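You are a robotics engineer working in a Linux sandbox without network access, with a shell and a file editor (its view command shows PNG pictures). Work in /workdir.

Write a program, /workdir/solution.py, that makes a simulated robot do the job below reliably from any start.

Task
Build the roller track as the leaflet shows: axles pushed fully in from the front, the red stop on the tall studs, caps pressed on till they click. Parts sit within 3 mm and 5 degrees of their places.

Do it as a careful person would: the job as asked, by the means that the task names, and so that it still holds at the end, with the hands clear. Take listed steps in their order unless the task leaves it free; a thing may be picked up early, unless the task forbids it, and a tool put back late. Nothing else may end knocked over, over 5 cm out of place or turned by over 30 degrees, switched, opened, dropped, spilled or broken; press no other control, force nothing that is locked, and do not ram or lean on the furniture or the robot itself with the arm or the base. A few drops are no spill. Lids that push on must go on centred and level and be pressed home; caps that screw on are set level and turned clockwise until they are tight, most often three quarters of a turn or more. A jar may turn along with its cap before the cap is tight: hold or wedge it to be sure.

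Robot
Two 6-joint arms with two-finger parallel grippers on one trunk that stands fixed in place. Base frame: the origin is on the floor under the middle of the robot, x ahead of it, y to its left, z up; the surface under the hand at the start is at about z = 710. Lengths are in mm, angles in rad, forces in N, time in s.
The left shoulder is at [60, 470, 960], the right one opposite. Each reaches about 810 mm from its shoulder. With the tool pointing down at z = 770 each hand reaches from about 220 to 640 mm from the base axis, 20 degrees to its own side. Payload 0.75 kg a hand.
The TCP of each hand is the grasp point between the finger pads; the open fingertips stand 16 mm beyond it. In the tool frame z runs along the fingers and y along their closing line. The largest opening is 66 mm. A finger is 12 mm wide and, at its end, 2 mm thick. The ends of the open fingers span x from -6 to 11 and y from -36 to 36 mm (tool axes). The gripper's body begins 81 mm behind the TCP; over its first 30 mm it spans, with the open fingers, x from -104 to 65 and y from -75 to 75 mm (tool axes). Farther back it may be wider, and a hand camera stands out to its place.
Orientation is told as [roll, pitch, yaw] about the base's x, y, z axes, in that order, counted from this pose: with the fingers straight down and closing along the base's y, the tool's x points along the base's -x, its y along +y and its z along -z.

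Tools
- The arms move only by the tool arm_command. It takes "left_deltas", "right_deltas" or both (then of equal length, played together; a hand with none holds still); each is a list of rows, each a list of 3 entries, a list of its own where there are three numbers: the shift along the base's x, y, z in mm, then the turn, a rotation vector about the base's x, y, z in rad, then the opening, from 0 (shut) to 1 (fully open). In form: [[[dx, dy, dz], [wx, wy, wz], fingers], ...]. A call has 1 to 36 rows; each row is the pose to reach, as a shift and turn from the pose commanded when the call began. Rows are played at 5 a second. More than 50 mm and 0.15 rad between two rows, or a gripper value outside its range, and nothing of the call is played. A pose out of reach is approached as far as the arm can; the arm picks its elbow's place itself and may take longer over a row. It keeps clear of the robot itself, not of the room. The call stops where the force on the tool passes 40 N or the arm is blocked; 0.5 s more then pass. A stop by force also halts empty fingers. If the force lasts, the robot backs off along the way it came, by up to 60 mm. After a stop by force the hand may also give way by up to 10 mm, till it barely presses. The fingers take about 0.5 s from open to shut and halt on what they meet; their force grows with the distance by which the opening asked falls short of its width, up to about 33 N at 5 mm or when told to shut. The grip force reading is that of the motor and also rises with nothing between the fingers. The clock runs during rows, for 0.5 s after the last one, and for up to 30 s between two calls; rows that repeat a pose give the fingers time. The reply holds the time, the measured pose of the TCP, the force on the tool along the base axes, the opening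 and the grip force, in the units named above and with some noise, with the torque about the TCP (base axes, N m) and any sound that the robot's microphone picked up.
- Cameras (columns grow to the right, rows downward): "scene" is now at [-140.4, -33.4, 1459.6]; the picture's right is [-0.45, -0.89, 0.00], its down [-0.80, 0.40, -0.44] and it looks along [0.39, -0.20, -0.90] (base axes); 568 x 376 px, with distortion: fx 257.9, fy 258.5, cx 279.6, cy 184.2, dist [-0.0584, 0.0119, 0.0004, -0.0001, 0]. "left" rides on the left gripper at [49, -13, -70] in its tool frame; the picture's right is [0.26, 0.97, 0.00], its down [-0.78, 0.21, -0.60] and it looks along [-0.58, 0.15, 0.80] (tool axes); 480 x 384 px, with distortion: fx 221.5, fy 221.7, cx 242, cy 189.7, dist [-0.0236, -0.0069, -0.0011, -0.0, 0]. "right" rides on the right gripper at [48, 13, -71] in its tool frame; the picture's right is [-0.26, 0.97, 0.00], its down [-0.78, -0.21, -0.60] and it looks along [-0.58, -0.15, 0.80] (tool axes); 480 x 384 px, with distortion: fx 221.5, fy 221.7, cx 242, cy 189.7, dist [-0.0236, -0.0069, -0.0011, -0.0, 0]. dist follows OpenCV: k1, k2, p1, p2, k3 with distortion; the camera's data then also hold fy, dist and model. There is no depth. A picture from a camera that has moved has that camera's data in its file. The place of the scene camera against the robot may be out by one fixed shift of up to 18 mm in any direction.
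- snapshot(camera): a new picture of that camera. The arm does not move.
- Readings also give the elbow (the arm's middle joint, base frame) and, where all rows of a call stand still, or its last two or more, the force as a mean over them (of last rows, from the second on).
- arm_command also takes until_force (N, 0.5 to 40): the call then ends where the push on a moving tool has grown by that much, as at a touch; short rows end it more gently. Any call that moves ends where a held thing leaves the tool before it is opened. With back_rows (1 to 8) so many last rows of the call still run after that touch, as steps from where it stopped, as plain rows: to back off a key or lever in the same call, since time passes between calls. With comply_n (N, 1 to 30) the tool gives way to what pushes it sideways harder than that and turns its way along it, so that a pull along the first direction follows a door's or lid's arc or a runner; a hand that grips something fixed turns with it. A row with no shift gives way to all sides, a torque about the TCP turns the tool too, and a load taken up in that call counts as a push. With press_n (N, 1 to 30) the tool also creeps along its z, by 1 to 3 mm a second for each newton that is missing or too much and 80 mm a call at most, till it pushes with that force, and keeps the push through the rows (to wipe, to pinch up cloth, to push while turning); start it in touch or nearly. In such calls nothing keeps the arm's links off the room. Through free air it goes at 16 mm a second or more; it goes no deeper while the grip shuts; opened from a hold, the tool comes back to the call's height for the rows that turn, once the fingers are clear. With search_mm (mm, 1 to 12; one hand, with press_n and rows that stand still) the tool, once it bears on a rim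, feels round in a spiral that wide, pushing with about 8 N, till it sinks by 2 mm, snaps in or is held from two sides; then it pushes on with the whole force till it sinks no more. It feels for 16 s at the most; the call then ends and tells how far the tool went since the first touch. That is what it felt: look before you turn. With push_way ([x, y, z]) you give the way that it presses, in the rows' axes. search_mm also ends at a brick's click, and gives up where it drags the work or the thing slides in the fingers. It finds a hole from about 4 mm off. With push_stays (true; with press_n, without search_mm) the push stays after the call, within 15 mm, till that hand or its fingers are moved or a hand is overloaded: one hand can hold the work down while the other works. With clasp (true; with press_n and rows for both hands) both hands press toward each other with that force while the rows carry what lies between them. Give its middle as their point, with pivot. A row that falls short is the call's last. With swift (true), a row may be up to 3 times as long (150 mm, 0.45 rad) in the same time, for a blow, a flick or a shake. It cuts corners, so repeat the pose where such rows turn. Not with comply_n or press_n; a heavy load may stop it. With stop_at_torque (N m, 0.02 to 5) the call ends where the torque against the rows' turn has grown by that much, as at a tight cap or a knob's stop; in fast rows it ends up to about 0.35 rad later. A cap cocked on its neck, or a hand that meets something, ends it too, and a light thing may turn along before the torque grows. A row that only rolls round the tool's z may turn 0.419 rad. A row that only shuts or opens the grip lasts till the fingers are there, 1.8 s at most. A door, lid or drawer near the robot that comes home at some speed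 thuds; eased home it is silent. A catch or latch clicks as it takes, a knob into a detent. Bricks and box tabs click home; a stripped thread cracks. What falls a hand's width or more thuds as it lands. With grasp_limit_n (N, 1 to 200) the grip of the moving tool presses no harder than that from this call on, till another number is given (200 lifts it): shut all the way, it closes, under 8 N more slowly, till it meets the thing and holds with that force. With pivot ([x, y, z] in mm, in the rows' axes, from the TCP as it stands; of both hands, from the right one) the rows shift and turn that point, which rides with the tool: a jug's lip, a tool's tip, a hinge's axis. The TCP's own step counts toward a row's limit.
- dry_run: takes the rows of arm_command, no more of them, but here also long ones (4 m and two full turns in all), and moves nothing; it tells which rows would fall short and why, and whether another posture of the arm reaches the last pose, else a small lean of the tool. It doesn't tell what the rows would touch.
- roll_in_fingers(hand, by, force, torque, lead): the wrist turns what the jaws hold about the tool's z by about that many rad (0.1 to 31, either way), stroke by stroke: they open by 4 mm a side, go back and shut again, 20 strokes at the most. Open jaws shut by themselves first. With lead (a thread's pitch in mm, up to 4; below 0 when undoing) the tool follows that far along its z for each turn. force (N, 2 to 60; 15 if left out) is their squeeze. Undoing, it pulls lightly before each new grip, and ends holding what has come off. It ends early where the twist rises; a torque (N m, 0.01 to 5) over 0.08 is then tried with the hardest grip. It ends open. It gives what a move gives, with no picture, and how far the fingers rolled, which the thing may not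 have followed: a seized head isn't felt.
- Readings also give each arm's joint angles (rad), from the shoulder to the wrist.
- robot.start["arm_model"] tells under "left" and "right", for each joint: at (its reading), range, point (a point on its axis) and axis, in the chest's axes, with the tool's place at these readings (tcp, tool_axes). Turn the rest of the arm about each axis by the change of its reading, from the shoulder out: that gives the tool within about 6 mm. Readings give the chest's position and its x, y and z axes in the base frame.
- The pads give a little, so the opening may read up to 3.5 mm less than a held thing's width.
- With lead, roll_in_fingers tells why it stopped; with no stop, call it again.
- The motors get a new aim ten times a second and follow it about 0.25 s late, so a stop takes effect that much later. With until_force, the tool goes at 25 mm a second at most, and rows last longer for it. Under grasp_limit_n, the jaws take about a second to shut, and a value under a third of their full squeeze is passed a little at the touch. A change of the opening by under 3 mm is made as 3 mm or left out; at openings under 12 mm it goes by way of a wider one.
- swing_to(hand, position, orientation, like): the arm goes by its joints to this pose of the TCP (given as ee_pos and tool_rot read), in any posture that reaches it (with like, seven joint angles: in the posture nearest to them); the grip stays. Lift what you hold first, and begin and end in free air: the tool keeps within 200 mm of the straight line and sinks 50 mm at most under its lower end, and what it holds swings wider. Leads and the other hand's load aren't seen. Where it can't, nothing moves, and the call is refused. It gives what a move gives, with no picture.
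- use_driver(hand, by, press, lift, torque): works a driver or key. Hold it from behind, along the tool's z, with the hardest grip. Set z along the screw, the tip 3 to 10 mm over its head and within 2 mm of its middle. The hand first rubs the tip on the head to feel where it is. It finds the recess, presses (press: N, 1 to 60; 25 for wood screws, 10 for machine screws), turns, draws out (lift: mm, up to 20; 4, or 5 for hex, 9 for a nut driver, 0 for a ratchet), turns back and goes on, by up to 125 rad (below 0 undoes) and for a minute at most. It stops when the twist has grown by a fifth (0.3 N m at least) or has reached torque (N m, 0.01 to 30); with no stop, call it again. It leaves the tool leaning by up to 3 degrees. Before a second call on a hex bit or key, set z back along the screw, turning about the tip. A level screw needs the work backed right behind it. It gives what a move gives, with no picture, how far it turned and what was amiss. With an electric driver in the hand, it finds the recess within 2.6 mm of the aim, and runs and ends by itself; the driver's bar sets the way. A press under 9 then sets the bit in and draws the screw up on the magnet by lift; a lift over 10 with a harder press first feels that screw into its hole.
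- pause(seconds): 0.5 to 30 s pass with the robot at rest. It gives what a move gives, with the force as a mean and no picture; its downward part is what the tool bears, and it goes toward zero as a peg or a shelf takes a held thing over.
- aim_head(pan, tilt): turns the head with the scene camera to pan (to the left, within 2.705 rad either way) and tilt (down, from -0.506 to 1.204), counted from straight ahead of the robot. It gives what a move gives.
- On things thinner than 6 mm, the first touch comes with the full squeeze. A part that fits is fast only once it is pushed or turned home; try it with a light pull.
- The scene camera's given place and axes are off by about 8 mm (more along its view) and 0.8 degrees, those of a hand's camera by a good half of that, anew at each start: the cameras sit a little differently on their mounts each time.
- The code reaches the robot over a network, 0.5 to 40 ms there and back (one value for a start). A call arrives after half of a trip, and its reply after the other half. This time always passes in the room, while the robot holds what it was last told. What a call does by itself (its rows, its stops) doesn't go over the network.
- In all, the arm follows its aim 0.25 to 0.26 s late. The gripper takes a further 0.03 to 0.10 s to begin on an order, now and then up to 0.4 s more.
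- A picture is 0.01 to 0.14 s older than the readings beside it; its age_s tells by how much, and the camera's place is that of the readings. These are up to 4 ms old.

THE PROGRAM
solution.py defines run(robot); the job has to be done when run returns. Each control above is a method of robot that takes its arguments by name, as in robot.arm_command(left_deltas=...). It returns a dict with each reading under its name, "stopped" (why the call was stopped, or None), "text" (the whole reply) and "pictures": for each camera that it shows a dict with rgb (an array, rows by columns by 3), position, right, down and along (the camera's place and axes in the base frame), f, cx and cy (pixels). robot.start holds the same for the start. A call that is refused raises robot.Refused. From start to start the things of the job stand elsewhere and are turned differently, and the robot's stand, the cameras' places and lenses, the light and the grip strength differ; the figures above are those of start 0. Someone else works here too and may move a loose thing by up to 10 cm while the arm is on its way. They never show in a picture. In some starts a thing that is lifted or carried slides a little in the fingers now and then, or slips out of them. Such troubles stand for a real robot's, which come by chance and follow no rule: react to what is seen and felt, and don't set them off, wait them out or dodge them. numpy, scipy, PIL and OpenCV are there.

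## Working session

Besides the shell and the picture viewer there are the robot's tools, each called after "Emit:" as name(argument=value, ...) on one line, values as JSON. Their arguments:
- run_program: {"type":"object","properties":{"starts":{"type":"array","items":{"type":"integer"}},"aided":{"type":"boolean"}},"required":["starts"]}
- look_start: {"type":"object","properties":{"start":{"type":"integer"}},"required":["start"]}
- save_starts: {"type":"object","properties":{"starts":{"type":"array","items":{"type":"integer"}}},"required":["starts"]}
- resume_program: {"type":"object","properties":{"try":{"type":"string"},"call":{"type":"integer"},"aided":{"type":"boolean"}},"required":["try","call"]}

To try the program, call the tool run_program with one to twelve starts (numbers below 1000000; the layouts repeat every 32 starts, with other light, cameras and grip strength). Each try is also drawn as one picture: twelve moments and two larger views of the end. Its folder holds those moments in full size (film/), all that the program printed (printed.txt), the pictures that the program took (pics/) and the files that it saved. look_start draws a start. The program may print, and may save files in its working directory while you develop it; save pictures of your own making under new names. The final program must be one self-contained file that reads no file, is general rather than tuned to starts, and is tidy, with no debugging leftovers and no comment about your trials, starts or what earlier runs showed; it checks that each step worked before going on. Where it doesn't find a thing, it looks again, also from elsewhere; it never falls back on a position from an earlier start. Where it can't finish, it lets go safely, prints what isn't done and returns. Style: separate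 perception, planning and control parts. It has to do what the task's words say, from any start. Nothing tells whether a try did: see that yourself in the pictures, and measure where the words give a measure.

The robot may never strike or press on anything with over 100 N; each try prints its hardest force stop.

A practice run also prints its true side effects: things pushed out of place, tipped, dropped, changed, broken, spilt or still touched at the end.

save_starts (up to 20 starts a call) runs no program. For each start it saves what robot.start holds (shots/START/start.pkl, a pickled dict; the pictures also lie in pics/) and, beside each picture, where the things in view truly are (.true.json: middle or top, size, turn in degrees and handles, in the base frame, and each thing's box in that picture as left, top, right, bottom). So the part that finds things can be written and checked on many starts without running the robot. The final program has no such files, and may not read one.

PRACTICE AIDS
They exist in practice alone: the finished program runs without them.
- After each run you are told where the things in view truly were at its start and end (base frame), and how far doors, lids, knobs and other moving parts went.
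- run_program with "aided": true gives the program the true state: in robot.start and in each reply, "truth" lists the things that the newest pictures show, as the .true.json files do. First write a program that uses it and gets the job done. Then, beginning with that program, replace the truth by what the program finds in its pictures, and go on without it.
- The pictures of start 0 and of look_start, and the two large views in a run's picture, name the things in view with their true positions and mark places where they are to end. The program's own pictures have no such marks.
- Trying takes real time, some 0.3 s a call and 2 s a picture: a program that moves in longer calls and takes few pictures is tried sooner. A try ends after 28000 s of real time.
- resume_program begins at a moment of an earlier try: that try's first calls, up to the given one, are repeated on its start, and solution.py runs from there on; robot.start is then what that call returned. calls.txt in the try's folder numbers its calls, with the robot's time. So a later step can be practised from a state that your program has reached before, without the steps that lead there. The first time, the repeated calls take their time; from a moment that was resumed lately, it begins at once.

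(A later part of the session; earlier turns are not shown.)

```bash
cd /workdir && ls runs | tail -12; cat dev/stub.py; cat build.py
```

```text
023_start42
023_start51
024_start33
024_start35
024_start38
024_start64
024_start73
024_start78
024_start83
024_start85
025_start33
026_start35
import sys;sys.path[:0]=['/workdir/src','/workdir/dev']
from harness import *
from l_job import *
def run(robot): main(robot, lambda r: steps(r, Job))
"""Joins src/*.py into solution.py."""
import glob,re,sys
HEAD='''"""Builds the roller track: two rails, six rollers, six axles, the stop and four caps.

The hand cameras' pictures are fitted to a model of the kit, which tells where the parts and the hands truly are.
Each part is picked, carried under the eye of the other hand's camera, felt into its seat, and checked.
Lengths are in mm, angles in rad, forces in N.
"""
'''
SECTION={'a':'Geometry','c':'Model of the kit and of the hands','d':'Perception','h':'Planning','j':'Control','l':'The job'}
out=HEAD
for f in sorted(glob.glob('/workdir/src/[a-z]_*.py')):
    lines=[l for l in open(f).read().splitlines() if not l.endswith('# dev') and not re.match(r'from [a-z]_\w+ import \*',l)]
    text='\n'.join(lines).strip('\n');k=f.split('/')[-1][0]
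    head='# '+(' '+SECTION[k]+' ').center(116,'=')+'\n\n' if k in SECTION else ''
    if k=='a': i=text.index('cv2.setNumThreads');out+=text[:i]+head+text[i:]+'\n'
    else: out+='\n\n'+head+text+'\n'
open(sys.argv[1] if len(sys.argv)>1 else '/workdir/solution.py','w').write(out)
print(len(out.splitlines()),'lines; long:',[k+1 for k,l in enumerate(out.splitlines()) if len(l)>120])
```

```bash
cd /workdir && cat src/a_math.py src/b_solids.py src/c_model.py
```

```text
from collections import namedtuple
from itertools import product, takewhile

import cv2
import numpy as np
from scipy.linalg import block_diag
from scipy.spatial import ConvexHull, cKDTree
from scipy.spatial.transform import Rotation

cv2.setNumThreads(1)
X, Y, Z = np.eye(3)
DEG = np.pi / 180


def norm(v):
    return float(np.linalg.norm(v))


def unit(v):
    return np.asarray(v, float) / norm(v)


def rot(w):
    """Rotation matrix of a rotation vector."""
    return cv2.Rodrigues(np.asarray(w, float))[0]


def rotvec(r):
    return Rotation.from_matrix(r).as_rotvec()


def pose(p=(0, 0, 0), r=None):
    t = np.eye(4)
    t[:3, 3] = p
    if r is not None:
        t[:3, :3] = r
    return t


def inv(t):
    return pose(-t[:3, 3] @ t[:3, :3], t[:3, :3].T)


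def apply(t, points):
    return np.asarray(points, float) @ t[:3, :3].T + t[:3, 3]


def nudged(t, step):
    """The pose shifted by step[:3] and turned about its own origin by step[3:], in its parent's axes."""
    return pose(t[:3, 3] + step[:3], rot(step[3:]) @ t[:3, :3])


def shifted(t, shift):
    return pose(t[:3, 3] + shift, t[:3, :3])


def gap(goal, t):
    """The step for which nudged(t, step) is the goal."""
    return np.r_[goal[:3, 3] - t[:3, 3], rotvec(goal[:3, :3] @ t[:3, :3].T)]


def spread(mm, deg):
    """Covariance of a pose from its standard deviations."""
    return np.diag(np.r_[np.ones(3) * mm, np.ones(3) * deg * DEG] ** 2)
from a_math import *


class Solid:
    """A convex piece of one colour, with points sampled along its edges."""

    def __init__(self, corners, colour, traced=True):
        self.corners = np.array(corners, float)
        self.colour, self.traced = colour, traced
        hull = ConvexHull(self.corners)
        planes, face = np.unique(hull.equations.round(4) + 0.0, axis=0, return_inverse=True)
        self.normals, self.offsets = planes[:, :3], planes[:, 3]
        self.low, self.high = self.corners.min(0), self.corners.max(0)
        self.centre = (self.low + self.high) / 2
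        self.radius = np.linalg.norm(self.corners - self.centre, axis=1).max()
        points, tangents, faces = [], [], []
        for i, j, k in ((i, j, k) for i, near in enumerate(hull.neighbors) for k, j in enumerate(near) if j > i):
            if self.normals[face[i]] @ self.normals[face[j]] > 0.9999:
                continue
            a, b = self.corners[np.delete(hull.simplices[i], k)]
            n = int(norm(b - a) / 1.5) + 1
            points += [a + (b - a) * (s + 0.5) / n for s in range(n)]
            tangents += [unit(b - a)] * n
            faces += [(face[i], face[j])] * n
        self.points, self.tangents, self.faces = np.array(points), np.array(tangents), np.array(faces)
        first, second = self.normals[self.faces[:, 0]], self.normals[self.faces[:, 1]]
        self.outward = first + second
        self.sharp = (first * second).sum(1) < 0.3

    def outline(self, eye):
        """Indices of the edge points seen from the eye, and which of them are creases."""
        facing = (self.normals @ eye + self.offsets > 0)[self.faces]
        crease = facing.all(1) & self.sharp
        seen = np.flatnonzero((facing[:, 0] != facing[:, 1]) | crease)
        return seen, crease[seen]

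    def hit(self, eye, rays):
        """Indices of the unit rays that come near the solid, and the distance to it along each (infinite: a miss)."""
        to_centre = self.centre - eye
        tangent = to_centre @ to_centre - self.radius ** 2
        near = np.flatnonzero(rays @ to_centre > (tangent ** 0.5 if tangent > 0 else -np.inf))
        if not len(near):
            return near, near
        slope = self.normals @ rays[near].T
        t = -(self.normals @ eye + self.offsets)[:, None] / np.where(np.abs(slope) < 1e-9, 1e-9, slope)
        enter, leave = np.where(slope < 0, t, -np.inf).max(0), np.where(slope >= 0, t, np.inf).min(0)
        return near, np.where((enter < leave) & (enter > 0), enter, np.inf)

    def clearance(self, points):
        """How far each point lies outside the solid, at the least; negative inside."""
        beyond = np.linalg.norm(points - np.clip(points, self.low, self.high), axis=1)
        return np.maximum((points @ self.normals.T + self.offsets).max(1), np.where(beyond > 0, beyond, -np.inf))

    def skin(self, spacing):
        """Points spread over the surface."""
        points = [self.corners]
        for a, b, c in self.corners[ConvexHull(self.corners).simplices]:
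            n = int(max(norm(b - a), norm(c - a), norm(c - b)) * 3 / spacing) + 1
            u, v = np.mgrid[0:n + 1, 0:n + 1].reshape(2, -1, 1) / n
            points.append((a + u * (b - a) + v * (c - a))[(u + v)[:, 0] <= 1])
        points = np.vstack(points)
        outermost = points[np.argsort(-np.linalg.norm(points - self.corners.mean(0), axis=1))]
        return outermost[np.unique(outermost // spacing, axis=0, return_index=True)[1]]

    def shell(self, outward, spacing=None):
        """Points about so far outside the surface; some dozens unless their spacing is given."""
        scale = np.maximum(1 + 2 * outward / (self.high - self.low), 0.3)
        return self.centre + (self.skin(spacing or self.radius / 8 + 4) - self.centre) * scale


def box(xs, ys, zs, colour, traced=False):
    return Solid([(x, y, z) for x in xs for y in ys for z in zs], colour, traced)


def turned(axis, profile, centre, colour, traced=True):
    """A round solid; the profile lists (place along the axis, radius)."""
    sides = 24 if max(r for _, r in profile) > 6 else 12
    u = unit(np.cross(axis, Z if abs(axis[2]) < 0.5 else X))
    angles = np.arange(sides) * 2 * np.pi / sides
    ring = (np.outer(np.cos(angles), u) + np.outer(np.sin(angles), np.cross(axis, u))) / np.sinc(1 / sides)
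    return Solid(np.vstack([ring * r + axis * s for s, r in profile]) + centre, colour, traced)


def hole(normal, radius, centre):
    """The dark mouth of a hole, as a thin disc on a face."""
    return turned(normal, [(-0.05, radius), (0.05, radius)], centre, "hole")


class Frame:
    """A rigid thing. Its pose in its parent is known to within cov; with no cov it is taken as exact."""

    def __init__(self, local, cov=None, parent=None, solids=()):
        self.local, self.cov, self.parent, self.solids = local, cov, parent, solids

    @property
    def world(self):
        return self.local if self.parent is None else self.parent.world @ self.local

    @property
    def lineage(self):
        return [self] + (self.parent.lineage if self.parent else [])

    def freedom(self):
        """The frame that this estimate places, and how a step of the estimate moves that frame."""
        return self, np.eye(6)

    def nudge(self, step):
        self.local = nudged(self.local, step)
from b_solids import *

# The kit's frame has its origin on the board under the middle of the base plate; x to the back, y to the left.
TABLE_TOP, PLATE_TOP, RAIL_TOP, STOP_TOP = -12, 12, 54, 76
STUD_X, STUD_Y, STUD_OVERHANG = 48, 143.1, 10.2
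SLOTS = (np.arange(6) - 2.5) * 42
AXLE_HEIGHT = 42.2
BOARD = box((-204.6, 119.2), (-350, 350), (TABLE_TOP, 0), "board", True)
RUNNERS = [pose((x, y, 15)) for x in (-129.5, -17.5) for y in (200, 258, 316)]
SADDLES = [pose((x, y, 12.3)) for x in (-114, 38) for y in (-215, -265, -315)]
# The fingers in the tool's frame: the x of their middle, the z of their ends, and their widest opening.
FINGER_X, FINGER_END, WIDEST = 3.5, 16, 66


def kit_solids():
    solids = [BOARD, box((-62, 62), (-159.5, 159.5), (0, PLATE_TOP), "plate", True)]
    for x in (-STUD_X, STUD_X):
        for y, top in ((STUD_Y, RAIL_TOP), (-STUD_Y, STOP_TOP)):
            solids.append(turned(Z, [(PLATE_TOP, 3), (top + STUD_OVERHANG, 3)], (x, y, 0), "steel", False))
    for x in (-24, 24):
        solids.append(box((x - 2.85, x + 2.85), (-131, 131), (PLATE_TOP, 25.8), "black", True))
        for y in np.arange(-3, 4) * 42:
            solids.append(Solid([(x + a * 2.85, y + b * half, z) for a in (-1, 1) for b in (-1, 1)
                                 for half, z in ((5.05, 25.8), (5.05, 42.5), (1, 47.1))], "black"))
    for x, y, _ in (runner[:3, 3] for runner in RUNNERS):
        solids.append(box((x - 32, x + 32), (y - 13, y + 13), (0, 3.5), "wood"))
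    for x, y, _ in (saddle[:3, 3] for saddle in SADDLES):
        solids += [box((x + at - 4, x + at + 4), (y - 9.5, y + 9.5), (0, 11), "wood") for at in (-35, 42)]
    return solids


def room_solids():
    """The table, the leaflet on its stand, and the back of the table, which the hands keep out of."""
    leaflet = [(x, y, z) for y in (-212, 212) for x, z in ((126, TABLE_TOP), (280, 256), (325, TABLE_TOP))]
    return [box((-400, 600), (-600, 900), (-60, TABLE_TOP), "other"), Solid(leaflet, "other", False),
            box((150, 600), (370, 900), (TABLE_TOP, 300), "other")]


def finger_solids(side):
    """One finger, with its pad at y = 0."""
    tip = [(x, y, FINGER_END) for x in (-4.9, 4.9) for y in (0, 1.8)]
    wedge = tip + [(19.5, 5, -33.6), (15.4, 24.5, -36), (-23.3, 5, -36), (-23.3, 20, -36)]
    knuckle = [(x, y, z) for y in (7, 23.5)
               for x, z in ((17, -34), (27, -45), (28, -55), (22, -66), (16, -85), (-20, -85), (-24, -36))]
    return [Solid(np.multiply(corners, (1, side, 1)) + FINGER_X * X, "finger", corners is wedge)
            for corners in (wedge, knuckle)]


def hand_solids():
    """The slide that carries the fingers, the motor behind it, and the bracket."""
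    return [box((-30, 32), (-75, 75), (-111, -81), "other"), box((-32, 32), (-32, 32), (-200, -111), "other"),
            box((-104, -32), (-34, 34), (-155, -100), "other")]


def camera_solid():
    return box((32, 66), (-24, 24), (-98, -66), "other")


class Kind:
    """A kind of part: its shape, how it rests, how it is gripped, and the points that have to line up with its seat."""

    def __init__(self, name, count, solids, rest, width, closing, grips, depth, keys, axis=None):
        self.name, self.count, self.solids, self.axis = name, count, solids, axis
        self.rest, self.width, self.length = rest, width, max((s.high - s.low).max() for s in solids)
        self.closing, self.grips, self.depth = closing, np.array(grips, float), depth
        self.keys = np.array(keys, float)
        self.filled = [solid for solid in solids if solid.colour != "hole"]
        self.skin = np.vstack([solid.skin(8) for solid in self.filled])


RAIL = Kind("rail", 2, [box((-7, 7), (-155, 155), (-21, 21), "blue", True)]
            + [hole(Z, 3.5, (0, y, 21)) for y in (-STUD_Y, STUD_Y)]
            + [hole(X, 4, (x, y, AXLE_HEIGHT - PLATE_TOP - 21)) for x in (-7, 7) for y in SLOTS],
            rest=pose(21 * Z), width=14, closing=X, grips=[(0, 0, 10)], depth=12,
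            keys=[(0, -STUD_Y, -21), (0, STUD_Y, -21)])
STOP = Kind("stop", 1, [box((-10, 10), (-59, 59), (-11, 11), "red", True)]
            + [hole(Z, 3.5, (0, y, 11)) for y in (-STUD_X, STUD_X)],
            rest=pose(11 * Z), width=20, closing=X, grips=[(0, y, 3) for y in (0, -20, 20, -35, 35, -48, 48)], depth=8,
            keys=[(0, -STUD_X, -11), (0, STUD_X, -11)])
ROLLER = Kind("roller", 6, [turned(X, [(-40, 15), (40, 15)], (0, 0, 0), "orange")]
              + [hole(X, 4.2, (x, 0, 0)) for x in (-40, 40)],
              rest=pose(15 * Z), width=30, closing=Y, grips=[(0, 0, 0)], depth=5.5, keys=[(-40, 0, 0), (40, 0, 0)], axis=X)
AXLE = Kind("axle", 6, [turned(X, [(-63.5, 8), (-51.4, 8)], (0, 0, 0), "black"),
                        turned(X, [(-51.4, 3.2), (60.5, 3.2), (62.5, 2.3), (63.5, 0.8)], (0, 0, 0), "steel")],
            rest=pose(5.8 * Z, rot(2.45 * DEG * Y)), width=16, closing=Y, grips=[(-59, 0, 0)], depth=6,
            keys=[(63.5, 0, 0), (0, 0, 0)], axis=X)
CAP = Kind("cap", 4, [turned(Z, [(-8.5, 9), (6, 9), (8.5, 6.5)], (0, 0, 0), "yellow")],
           rest=pose(8.5 * Z), width=18, closing=Y, grips=[(0, 0, 1)], depth=5, keys=[(0, 0, -8.5)], axis=Z)
KINDS = (ROLLER, RAIL, STOP, CAP, AXLE)
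```

```bash
cd /workdir && cat src/d_vision.py src/e_chain.py src/f_hand.py
```

```text
from c_model import *

BOARD_RGB = np.array([160.0, 150.0, 125.0])
# Each colour as mean and spread of (log red/green, log blue/green, log brightness), with the board as BOARD_RGB.
COLOURS = {
    "board": ((0.07, -0.17, 4.35), (0.055, 0.065, 0.55)),
    "plate": ((-0.09, 0.09, 4.15), (0.05, 0.06, 0.4)),
    "black": ((-0.02, 0.0, 3.2), (0.1, 0.12, 0.45)),
    "finger": ((0.08, -0.1, 3.3), (0.18, 0.2, 0.35)),
    "hole": ((0.0, 0.1, 2.9), (0.6, 0.6, 0.5)),
    "steel": ((0.0, 0.02, 4.65), (0.13, 0.15, 0.5)),
    "blue": ((-0.33, 0.36, 4.2), (0.16, 0.15, 0.5)),
    "orange": ((0.57, -1.0, 4.6), (0.11, 0.3, 0.4)),
    "red": ((1.15, -0.15, 4.15), (0.22, 0.13, 0.4)),
    "yellow": ((0.15, -1.35, 4.5), (0.06, 0.25, 0.45)),
    "wood": ((0.3, -0.35, 4.1), (0.13, 0.15, 0.5)),
}
NAMES = list(COLOURS) + ["other"]
OTHER = NAMES.index("other")
MEANS, SPREADS = (np.array([c[k] for c in COLOURS.values()] + [(9, 9, 9)], np.float32) for k in (0, 1))


def likeness(rgb, colour, tolerance=1.0, shade=False):
    """From 0 to 1, how well pixels suit a colour, given by its index. In the shade a colour is darker and duller."""
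    logs, light = np.log(np.maximum(rgb, 0) + 8), np.log(rgb.mean(-1, keepdims=True) + 8)
    means, spreads = MEANS[colour], SPREADS[colour]
    vivid, grain, dark = (np.clip((light - 2.1) / 1.5, 0, 1), 2.9 * np.exp(-light), 2.2) if shade else (1, 0, 1)
    hue = (logs[..., ::2] - logs[..., 1:2] - vivid * means[..., :2]) ** 2 / (spreads[..., :2] ** 2 + grain ** 2)
    light = (light[..., 0] - means[..., 2]) / spreads[..., 2]
    return 1 / (1 + ((hue.sum(-1) + np.maximum(light, -light / dark) ** 2) / (3 * tolerance) ** 2) ** 3)


def camera_pose(data):
    axes = np.array([data["right"], data["down"], data["along"]]).T
    return pose(data["position"], Rotation.from_matrix(axes).as_matrix())


class Picture:
    """One picture with its lens, taken from a frame with x to the right, y down and z along the view."""

    def __init__(self, data, frame, gain=(1, 1, 1)):
        self.frame, self.gain = frame, np.array(gain, np.float32)
        self.focal = np.array([data["f"], data.get("fy", data["f"])])
        self.centre = np.array([data["cx"], data["cy"]])
        self.dist = np.array(data.get("dist", np.zeros(5)), float)
        self.raw = np.asarray(data["rgb"], np.float32)
        self.rgb = self.raw * self.gain
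        self.size = np.array(self.raw.shape[1::-1])

    @property
    def eye(self):
        return self.frame.world[:3, 3]

    def _bent(self, xy):
        k1, k2, p1, p2, k3 = self.dist
        x, y = xy[:, 0], xy[:, 1]
        r2 = np.minimum(x * x + y * y, 3.0)
        radial = 1 + r2 * (k1 + r2 * (k2 + r2 * k3))
        return np.c_[x * radial + 2 * p1 * x * y + p2 * (r2 + 2 * x * x),
                     y * radial + 2 * p2 * x * y + p1 * (r2 + 2 * y * y)]

    def project(self, points):
        """Pixels of points; those behind the camera land far outside."""
        local = apply(inv(self.frame.world), points)
        pixels = self._bent(local[:, :2] / np.maximum(local[:, 2:], 1e-3)) * self.focal + self.centre
        return np.where(local[:, 2:] > 5, np.clip(pixels, -1e4, 1e4), -1e4)

    def rays(self, pixels):
        """Unit rays through pixels."""
        bent = (np.asarray(pixels, float) - self.centre) / self.focal
        xy = bent.copy()
        for _ in range(5):
            xy += bent - self._bent(xy)
        rays = np.c_[xy, np.ones(len(xy))] @ self.frame.world[:3, :3].T
        return rays / np.linalg.norm(rays, axis=1, keepdims=True)

    def inside(self, pixels, margin=3):
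        return ((pixels >= margin) & (pixels <= self.size - 1 - margin)).all(-1)

    def sample(self, pixels):
        maps = (np.atleast_2d(pixels[..., k]).astype(np.float32) for k in (0, 1))
        values = cv2.remap(self.rgb, *maps, cv2.INTER_LINEAR, None, cv2.BORDER_REPLICATE)
        return values if pixels.ndim > 2 else values[0]

    def cast(self, pixels, bodies):
        """For each pixel: distance, body index and colour index of what the model shows there."""
        rays, eye = self.rays(pixels), self.eye
        depth, owner, colour = np.full(len(rays), np.inf), np.full(len(rays), -1), np.full(len(rays), OTHER)
        for k, body in enumerate(bodies):
            to_body = inv(body.world)
            local_eye, local_rays = apply(to_body, eye), rays @ to_body[:3, :3].T
            for solid in body.solids:
                at, distance = solid.hit(local_eye, local_rays)
                if len(at):
                    at, distance = at[distance < depth[at]], distance[distance < depth[at]]
                    depth[at], owner[at], colour[at] = distance, k, NAMES.index(solid.colour)
        return depth, owner, colour

    def grid(self, step):
        return np.mgrid[step // 2:self.size[1]:step, step // 2:self.size[0]:step].reshape(2, -1).T[:, ::-1] * 1.0

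    def balance(self, bodies):
        """Scales the colours so that the lit board looks like BOARD_RGB."""
        pixels = self.grid(8)
        seen = self.sample(pixels)[self.cast(pixels, bodies)[2] == NAMES.index("board")]
        ratio = np.log((seen[:, 0] + 8) / (seen[:, 2] + 8))
        seen = seen[(np.abs(ratio - 0.25) < 0.3) & (seen.min(1) > 35)]
        if len(seen) > 30:
            brightness = seen.mean(1)
            change = BOARD_RGB / (np.median(seen / brightness[:, None], axis=0) * np.percentile(brightness, 75))
            self.gain = (self.gain * change).astype(np.float32)
            self.rgb = self.raw * self.gain


class Marks:
    """Points that should show a colour or, with a weight below zero, should not."""

    def __init__(self, *groups):
        """Each group is (points, name of the colour, weight of the whole group)."""
        self.points = np.vstack([points for points, _, _ in groups])
        self.colours = np.concatenate([[NAMES.index(name)] * len(points) for points, name, _ in groups])
        self.weights = np.concatenate([[weight / len(points)] * len(points) for points, _, weight in groups])

    def score(self, maps, clouds):
        return sum(colour_map.votes(clouds, self.colours) @ self.weights for colour_map in maps)

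    def best_pose(self, maps, poses, cov):
        """Of the poses, the one that suits the maps best, bettered by a step within cov; and its score."""
        scores = [self.score(maps, self.points @ t[:, :3, :3].transpose(0, 2, 1) + t[:, None, :3, 3])
                  for t in np.array_split(poses, len(poses) * len(self.points) // 200000 + 1)]
        t = poses[np.concatenate(scores).argmax()]
        step, best = best_step(lambda steps: self.score(maps, moved(apply(t, self.points), steps, t[:3, 3])), cov)
        return nudged(t, step), best


class ColourMap:
    """Tells how well a picture suits coloured points, leaving out what the given bodies hide or explain."""

    STEP = 4

    def __init__(self, picture, bodies, colours, blur=0.7, tolerance=1.0):
        self.picture = picture
        shape = (picture.size[::-1] + self.STEP // 2 - 1) // self.STEP
        depth, _, shown = (v.reshape(shape) for v in picture.cast(picture.grid(self.STEP), bodies))
        self.depth = cv2.erode(np.minimum(depth, 1e4), np.ones((2, 2)))
        shown = cv2.resize(shown.astype(np.uint8), tuple(picture.size), interpolation=cv2.INTER_NEAREST)
        self.maps = np.zeros(picture.rgb.shape[:2] + (len(NAMES),), np.float32)
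        smooth = cv2.GaussianBlur(picture.rgb, (0, 0), 0.6)
        board, plate = (likeness(smooth, NAMES.index(name)) for name in ("board", "plate"))
        for colour in np.unique(colours):
            rival = {"board": 0, "blue": plate / 2}.get(NAMES[colour], board)
            suits = likeness(smooth, colour, tolerance) * (1 - rival)
            explained = cv2.dilate((shown == colour).astype(np.uint8), np.ones((3, 3))) > 0
            self.maps[..., colour] = cv2.GaussianBlur(np.where(explained, 0, 2 * suits - 1), (0, 0), blur)

    def votes(self, points, colours):
        """For points (..., 3): from -1 (another colour) over 0 (not seen) to 1 (their colour)."""
        flat = points.reshape(-1, 3)
        pixels = self.picture.project(flat)
        column, row = np.clip(pixels.round(), 0, self.picture.size - 1).astype(int).T
        depth = self.depth[np.minimum(row // self.STEP, len(self.depth) - 1),
                           np.minimum(column // self.STEP, self.depth.shape[1] - 1)]
        seen = self.picture.inside(pixels, 0) & (np.linalg.norm(flat - self.picture.eye, axis=1) < depth + 12)
        colours = np.broadcast_to(colours, points.shape[:-1]).ravel()
        return (self.maps[row, column, colours] * seen).reshape(points.shape[:-1])


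def moved(points, steps, origin):
    """The points after each of many steps, which turn about the origin."""
    turned_points = Rotation.from_rotvec(steps[:, 3:]).as_matrix() @ (points - origin).T
    return turned_points.transpose(0, 2, 1) + origin + steps[:, None, :3]


def best_step(score, cov, count=400, rounds=5):
    """The step with the highest score, sought at random in a cloud that starts as cov and shrinks."""
    random, mean = np.random.default_rng(0), np.zeros(len(cov))
    for k in range(rounds):
        steps = np.vstack([mean, random.multivariate_normal(mean, cov, count, method="eigh")])
        scores = score(steps)
        elite = steps[np.argsort(-scores)[:count // 16]]
        mean, cov = elite[:count // 50].mean(0), np.cov(elite.T) + 0.1 * cov
    return elite[0], scores.max()


def slopes(points, ways, bodies, owners, reference, estimates):
    """How far each point, fixed in its body, moves along its way against the reference per step of the estimates."""
    lineages, columns = [body.lineage for body in bodies], []
    for frame, derivative in (estimate.freedom() for estimate in estimates):
        sign = np.array([frame in line for line in lineages], float)[owners] - (frame in reference.lineage)
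        at, column = np.flatnonzero(sign), np.zeros((len(points), derivative.shape[1]))
        if len(at):
            axes = frame.parent.world[:3, :3] if frame.parent else np.eye(3)
            lever = np.cross(points[at] - frame.world[:3, 3], ways[at])
            column[at] = np.c_[ways[at] @ axes, lever @ axes] * sign[at, None] @ derivative
        columns.append(column)
    return np.hstack(columns)


class Edges:
    """Points on the outlines that the model shows in one picture, to be matched to the colour edges near them."""

    def __init__(self, picture, bodies, traced):
        self.picture, self.bodies = picture, bodies
        rows = self._outlines(traced)
        pixels = picture.project(rows[:, 3:6])
        cells = (pixels // 3) @ [1, 1000] + 1e6 * (rows[:, 12] * 16 + rows[:, 13])
        keep = np.unique(cells, return_index=True)[1]
        keep = keep[picture.inside(pixels[keep], 4)]
        rows, pixels = rows[keep], pixels[keep]
        along = picture.project(rows[:, 3:6] + 0.2 * rows[:, 6:9]) - pixels
        normal = along[:, ::-1] * [1, -1] / np.maximum(np.linalg.norm(along, axis=1, keepdims=True), 1e-9)
        out = picture.project(rows[:, 3:6] + 0.2 * rows[:, 9:12]) - pixels
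        normal *= np.where((normal * out).sum(1, keepdims=True) < 0, -1, 1)
        probes = np.vstack([pixels + step * normal for step in (-0.3, -1.8, 0.3, 1.8)])
        depth, owner, colour = (v.reshape(4, -1) for v in picture.cast(probes, bodies))
        distance, crease = np.linalg.norm(rows[:, 3:6] - picture.eye, axis=1), rows[:, 14] > 0
        good = (owner[0] == rows[:, 12]) & (colour[0] == rows[:, 13]) & (colour[1] == colour[0])
        good &= (colour[2] == colour[3]) & (depth[0] > distance - 8) & (depth[2] > distance - 8)
        shaded = np.isin(colour[0], [NAMES.index("blue"), NAMES.index("red")])
        good &= np.where(crease, (colour[2] == colour[0]) & shaded, colour[2] != colour[0])
        self.local, self.owner, self.crease = rows[good, :3], owner[0, good], crease[good]
        self.pixels, self.normal, self.found = pixels[good], normal[good], pixels[good]
        self.inner, self.outer = colour[0, good], colour[2, good]
        self.quality, self.residual = np.ones(good.sum()), np.zeros(good.sum())

    def _outlines(self, traced):
        """One row for each point: place in its body, place, tangent, outward way, body, colour, is a crease."""
        rows = [np.zeros((0, 15))]
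        for body in traced:
            t = body.world
            local_eye = apply(inv(t), self.picture.eye)
            for solid in (solid for solid in body.solids if solid.traced):
                seen, crease = solid.outline(local_eye)
                points = solid.points[seen]
                tags = np.tile([self.bodies.index(body), NAMES.index(solid.colour)], (len(seen), 1))
                rows.append(np.c_[points, apply(t, points), solid.tangents[seen] @ t[:3, :3].T,
                                  solid.outward[seen] @ t[:3, :3].T, tags, crease])
        return np.vstack(rows)

    def match(self, window):
        """Seeks, up to so many pixels across each outline, the edge with the right colours on its two sides."""
        steps = np.arange(-2 * window - 5, 2 * window + 6) / 2
        line = self.pixels[:, None] + steps[None, :, None] * self.normal[:, None]
        side = (self.normal[:, ::-1] * [0.8, -0.8])[:, None]
        profile = sum(self.picture.sample(line + k * side) for k in (-1, 0, 1)) / 3
        inner, outer = profile[:, 1:-9], profile[:, 9:-1]
        own, other = self.inner[:, None], self.outer[:, None]
        beyond = likeness(outer, np.where(other == OTHER, own, other), shade=True)
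        suits = likeness(inner, own, shade=True) * np.where(other == OTHER, 1 - beyond, beyond)
        slope = (profile[:, 6:-2] + profile[:, 5:-3] - profile[:, 3:-5] - profile[:, 2:-6]) / 3
        grey = slope.mean(-1, keepdims=True)
        slope = np.sqrt(grey[..., 0] ** 2 + 7 * ((slope - grey) ** 2).mean(-1))
        before, here, after = slope[:, :-2], slope[:, 1:-1], slope[:, 2:]
        strength = np.clip((here - 2.5) / 8, 0, 1) * ((here >= before) & (here > after)) * suits
        steps = steps[5:-5]
        score = strength * here ** 0.3 * np.exp(-0.5 * (steps / window) ** 2) * self.picture.inside(line[:, 5:-5], 2)
        at = np.arange(len(score)), score.argmax(1)
        peak = 0.25 * (after[at] - before[at]) / np.maximum(2 * here[at] - before[at] - after[at], 1e-6)
        self.found = self.pixels + (steps[at[1]] + np.clip(peak, -0.25, 0.25))[:, None] * self.normal
        self.quality = np.where(strength[at] > 0.2, strength[at], 0)
        return self

    def weights(self):
        """What each point is worth; the points of one colour of one body share a part of their errors."""
        group = self.owner * 16 + self.inner
        count = np.bincount(group, self.quality)[group]
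        vague = np.isin(self.inner, [NAMES.index(name) for name in ("board", "plate", "steel")])
        return self.quality / (0.12 + 0.003 * count) / np.where(vague, 5, 1)

    def linearised(self, estimates):
        """Updates the residuals, in pixels, and gives their derivatives by the steps of each estimate."""
        points = np.zeros((len(self.owner), 3))
        for k in np.unique(self.owner):
            points[self.owner == k] = apply(self.bodies[k].world, self.local[self.owner == k])
        self.residual = ((self.picture.project(points) - self.found) * self.normal).sum(1)
        camera = self.picture.frame.world
        local = apply(inv(camera), points)
        slope = self.normal * self.picture.focal / local[:, 2:]
        slope = np.c_[slope, -(slope * local[:, :2]).sum(1) / local[:, 2]] @ camera[:3, :3].T
        return slopes(points, slope, self.bodies, self.owner, self.picture.frame, estimates)


class Fit:
    """Moves the estimates until the outlines of the traced bodies lie on the edges of the pictures."""

    def __init__(self, pictures, bodies, traced, estimates, windows, first_steps=None):
        self.estimates = estimates
        ends = np.cumsum([len(estimate.cov) for estimate in estimates])
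        self.slices = [slice(end - len(estimate.cov), end) for estimate, end in zip(estimates, ends)]
        self.prior = block_diag(*(np.linalg.inv(estimate.cov) for estimate in estimates))
        self.total = np.zeros(ends[-1])
        self._move(np.concatenate([(first_steps or {}).get(e, np.zeros(len(e.cov))) for e in estimates]))
        for window in windows:
            self.edges = [Edges(picture, bodies, traced) for picture in pictures]
            self.edges = [edges.match(window) for edges in self.edges if len(edges.owner)]
            for scale in (window / 2, window / 3, window / 4):
                self._step(scale)

    def _move(self, step):
        self.total += step
        for estimate, at in zip(self.estimates, self.slices):
            estimate.nudge(step[at])

    def _step(self, scale):
        self.information, pull = self.prior.copy(), -self.prior @ self.total
        for edges in self.edges:
            jacobian = edges.linearised(self.estimates)
            weight = edges.weights() / (1 + (edges.residual / scale) ** 2) / max(1, scale)
            self.information += jacobian.T @ (jacobian * weight[:, None])
            pull -= jacobian.T @ (weight * edges.residual)
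        self._move(np.linalg.solve(self.information, pull))

    def accept(self, rejected=()):
        """Keeps the new estimates, but for the rejected ones."""
        cov = np.linalg.inv(self.information)
        for estimate, at in zip(self.estimates, self.slices):
            if estimate in rejected:
                estimate.nudge(-self.total[at])
            else:
                estimate.cov = (cov[at, at] + cov[at, at].T) / 2

    def undo(self):
        for estimate, at in zip(self.estimates, self.slices):
            estimate.nudge(-self.total[at])

    def support(self, bodies, picture=None):
        """How many outline points of these bodies were expected, and the share of them that was found."""
        expected = found = 0
        for edges in (edges for edges in self.edges if picture in (None, edges.picture)):
            mine = np.array([body in bodies for body in edges.bodies])[edges.owner] & ~edges.crease
            expected += mine.sum()
            found += (mine & (edges.quality > 0) & (np.abs(edges.residual) < 1.2)).sum()
        return int(expected), found / max(expected, 1)
from d_vision import *

JOINTS = [0, 1, 3, 4, 5, 6]


def turns(axis, angles):
    """Rotation matrices about the y (1) or z (2) axis, for an array of angles."""
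    i, j = (axis + 1) % 3, (axis + 2) % 3
    r = np.zeros(np.shape(angles) + (3, 3))
    r[..., axis, axis] = 1
    r[..., i, i] = r[..., j, j] = np.cos(angles)
    r[..., j, i] = np.sin(angles)
    r[..., i, j] = -r[..., j, i]
    return r


class Chain:
    """Kinematics of an arm with waist, shoulder, elbow and a roll-pitch-roll wrist, in the base frame."""

    AXES = (2, 1, 1, 2, 1, 2)

    def __init__(self, model, chest):
        at, points, axes = (np.array(model[key])[JOINTS] for key in ("at", "point", "axis"))
        tool = pose(model["tcp"] + chest, Rotation.from_matrix(np.array(model["tool_axes"]).T).as_matrix())
        corners = np.vstack([points[[1, 2, 4]] + chest, tool[:3, 3]])
        self.shoulder, self.lengths = corners[0], np.linalg.norm(np.diff(corners, axis=0), axis=1)
        self.limits = np.array(model["range"])[JOINTS]
        self.signs, self.zeros = np.ones(6), np.zeros(6)
        angles = self._angles(tool)
        self.signs = np.sign((self.links(angles)[1] * axes).sum(1))
        self.zeros = angles - self.signs * at

    def links(self, q):
        """For one or many postures: shoulder, elbow, wrist and TCP; the joints' axes; the tool's rotation."""
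        angles = self.signs * np.asarray(q) + self.zeros
        r, axes, directions = np.eye(3), [], []
        for k, axis in enumerate(self.AXES):
            r = r @ turns(axis, angles[..., k])
            axes.append(r[..., axis] * self.signs[k])
            if axis == 1:
                directions.append(r[..., 2])
        steps = np.stack([0 * directions[0]] + directions, -2) * np.r_[0, self.lengths][:, None]
        return self.shoulder + steps.cumsum(-2), np.stack(axes, -2), r

    def pose(self, q):
        corners, _, r = self.links(q)
        return pose(corners[3], r)

    def jacobian(self, q):
        corners, axes, _ = self.links(q)
        return np.vstack([np.cross(axes, corners[3] - corners[[0, 0, 1, 2, 2, 2]]).T, axes.T])

    def loads(self, q):
        """The torque that the arm's own weight puts on each joint, roughly, in N m."""
        corners, axes, _ = self.links(q)
        middles = (corners[:-1] + corners[1:]) / 2
        moments = [np.cross((middles[k:] - corners[k]).sum(0), -0.008 * Z) for k in (0, 0, 1, 2, 2, 2)]
        return (np.array(moments) * axes).sum(1)

    def _angles(self, tool):
        upper, fore, hand = self.lengths
        wrist = tool[:3, 3] - hand * tool[:3, 2] - self.shoulder
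        cosine = (wrist @ wrist - upper ** 2 - fore ** 2) / (2 * upper * fore)
        if abs(cosine) > 1:
            return None
        waist, elbow = np.arctan2(wrist[1], wrist[0]), np.arccos(cosine)
        lift = np.arctan2(norm(wrist[:2]), wrist[2]) - np.arctan2(fore * np.sin(elbow), upper + fore * cosine)
        r = (turns(2, waist) @ turns(1, lift + elbow)).T @ tool[:3, :3]
        return np.array([waist, lift, elbow, np.arctan2(r[1, 2], r[0, 2]), np.arccos(np.clip(r[2, 2], -1, 1)),
                         np.arctan2(r[2, 1], -r[2, 0])])

    def solve(self, tool):
        """The posture with the elbow up and the wrist bent down that gives this pose; None out of reach."""
        angles = self._angles(tool)
        if angles is not None:
            return (self.signs * (angles - self.zeros) + np.pi) % (2 * np.pi) - np.pi
        return None
from e_chain import *


class Hand(Frame):
    """Where a hand truly is in the kit's frame: what its joints read, put right by errors that pictures pin down.

    The errors are the pose of the arm's stand, the joints' zeros, their sag under load, the seat of the gripper,
    and a rest that wanders as the arm moves.
    """

    STAND, ZEROS, SAG, SEAT, WANDER = slice(0, 6), slice(6, 12), slice(12, 18), slice(18, 21), slice(21, 27)
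    WANDERING = spread(0.6, 0.2)

    def __init__(self, side, start):
        joints = np.diag(np.r_[12, 8, 15, 35, 35, 40, 0.1, 0.5, 1.5, 4, 4, 0.1] ** 2 * 1e-6)
        cov = block_diag(spread((20, 20, 12), (0.3, 0.3, 1.2)), joints, np.diag([0.5, 0.5, 4]), self.WANDERING)
        super().__init__(np.eye(4), cov, solids=hand_solids() + [camera_solid()])
        self.prior = cov.copy()
        self.side, self.chain = side, Chain(start["arm_model"][side], np.array(start["chest position"]))
        self.base, self.errors, self.q, self.gain = np.eye(4), np.zeros(len(cov)), None, np.ones(3)
        self.fingers = [Frame(np.eye(4), None, self, finger_solids(sign)) for sign in (-1, 1)]
        self.read(start)
        self.lens = start["pictures"][side]
        self.camera = Frame(inv(self.local) @ camera_pose(self.lens), spread(5, 0.4), self)

    @property
    def bodies(self):
        return [self] + self.fingers

    @property
    def stand(self):
        """The base frame as this arm has it, in the kit's frame."""
        return nudged(np.eye(4), self.errors[self.STAND]) @ self.base

    def read(self, reply):
        q = np.array(reply[self.side + "_joint angles"])[JOINTS]
        if self.q is not None:
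            kept = np.ones(len(self.cov))
            kept[self.WANDER] = share = np.exp(-np.abs(q - self.q).sum() / 0.6)
            self.errors, self.cov = self.errors * kept, self.cov * np.outer(kept, kept)
            self.cov[self.WANDER, self.WANDER] += (1 - share ** 2) * self.WANDERING
        self.set(q, reply[self.side + "_grip_width"])

    def set(self, q, opening):
        self.q, self.opening, self.local = q, opening, self.place(q)
        for finger, sign in zip(self.fingers, (-1, 1)):
            finger.local = pose(sign * opening / 2 * Y)

    def true_angles(self, q):
        return q + self.errors[self.ZEROS] + self.errors[self.SAG] * self.chain.loads(q)

    def place(self, q):
        """The tool's pose where the joints read q."""
        tool = self.stand @ self.chain.pose(self.true_angles(q)) @ pose(self.errors[self.SEAT])
        return nudged(tool, self.errors[self.WANDER])

    def posture(self, tool):
        """What the joints read with the tool at this pose; None out of reach."""
        tool = inv(self.stand) @ nudged(tool, -self.errors[self.WANDER]) @ pose(-self.errors[self.SEAT])
        q = self.chain.solve(tool)
        return None if q is None else 2 * q - self.true_angles(q)

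    def freedom(self):
        stand = np.eye(6)
        stand[:3, 3:] = np.cross(self.local[:3, 3], np.eye(3))
        joints = np.kron(np.eye(2), self.stand[:3, :3]) @ self.chain.jacobian(self.true_angles(self.q))
        seat = np.vstack([self.local[:3, :3], np.zeros((3, 3))])
        return self, np.hstack([stand, joints, joints * self.chain.loads(self.q), seat, np.eye(6)])

    def nudge(self, step):
        self.errors = self.errors + step
        self.local = self.place(self.q)
```

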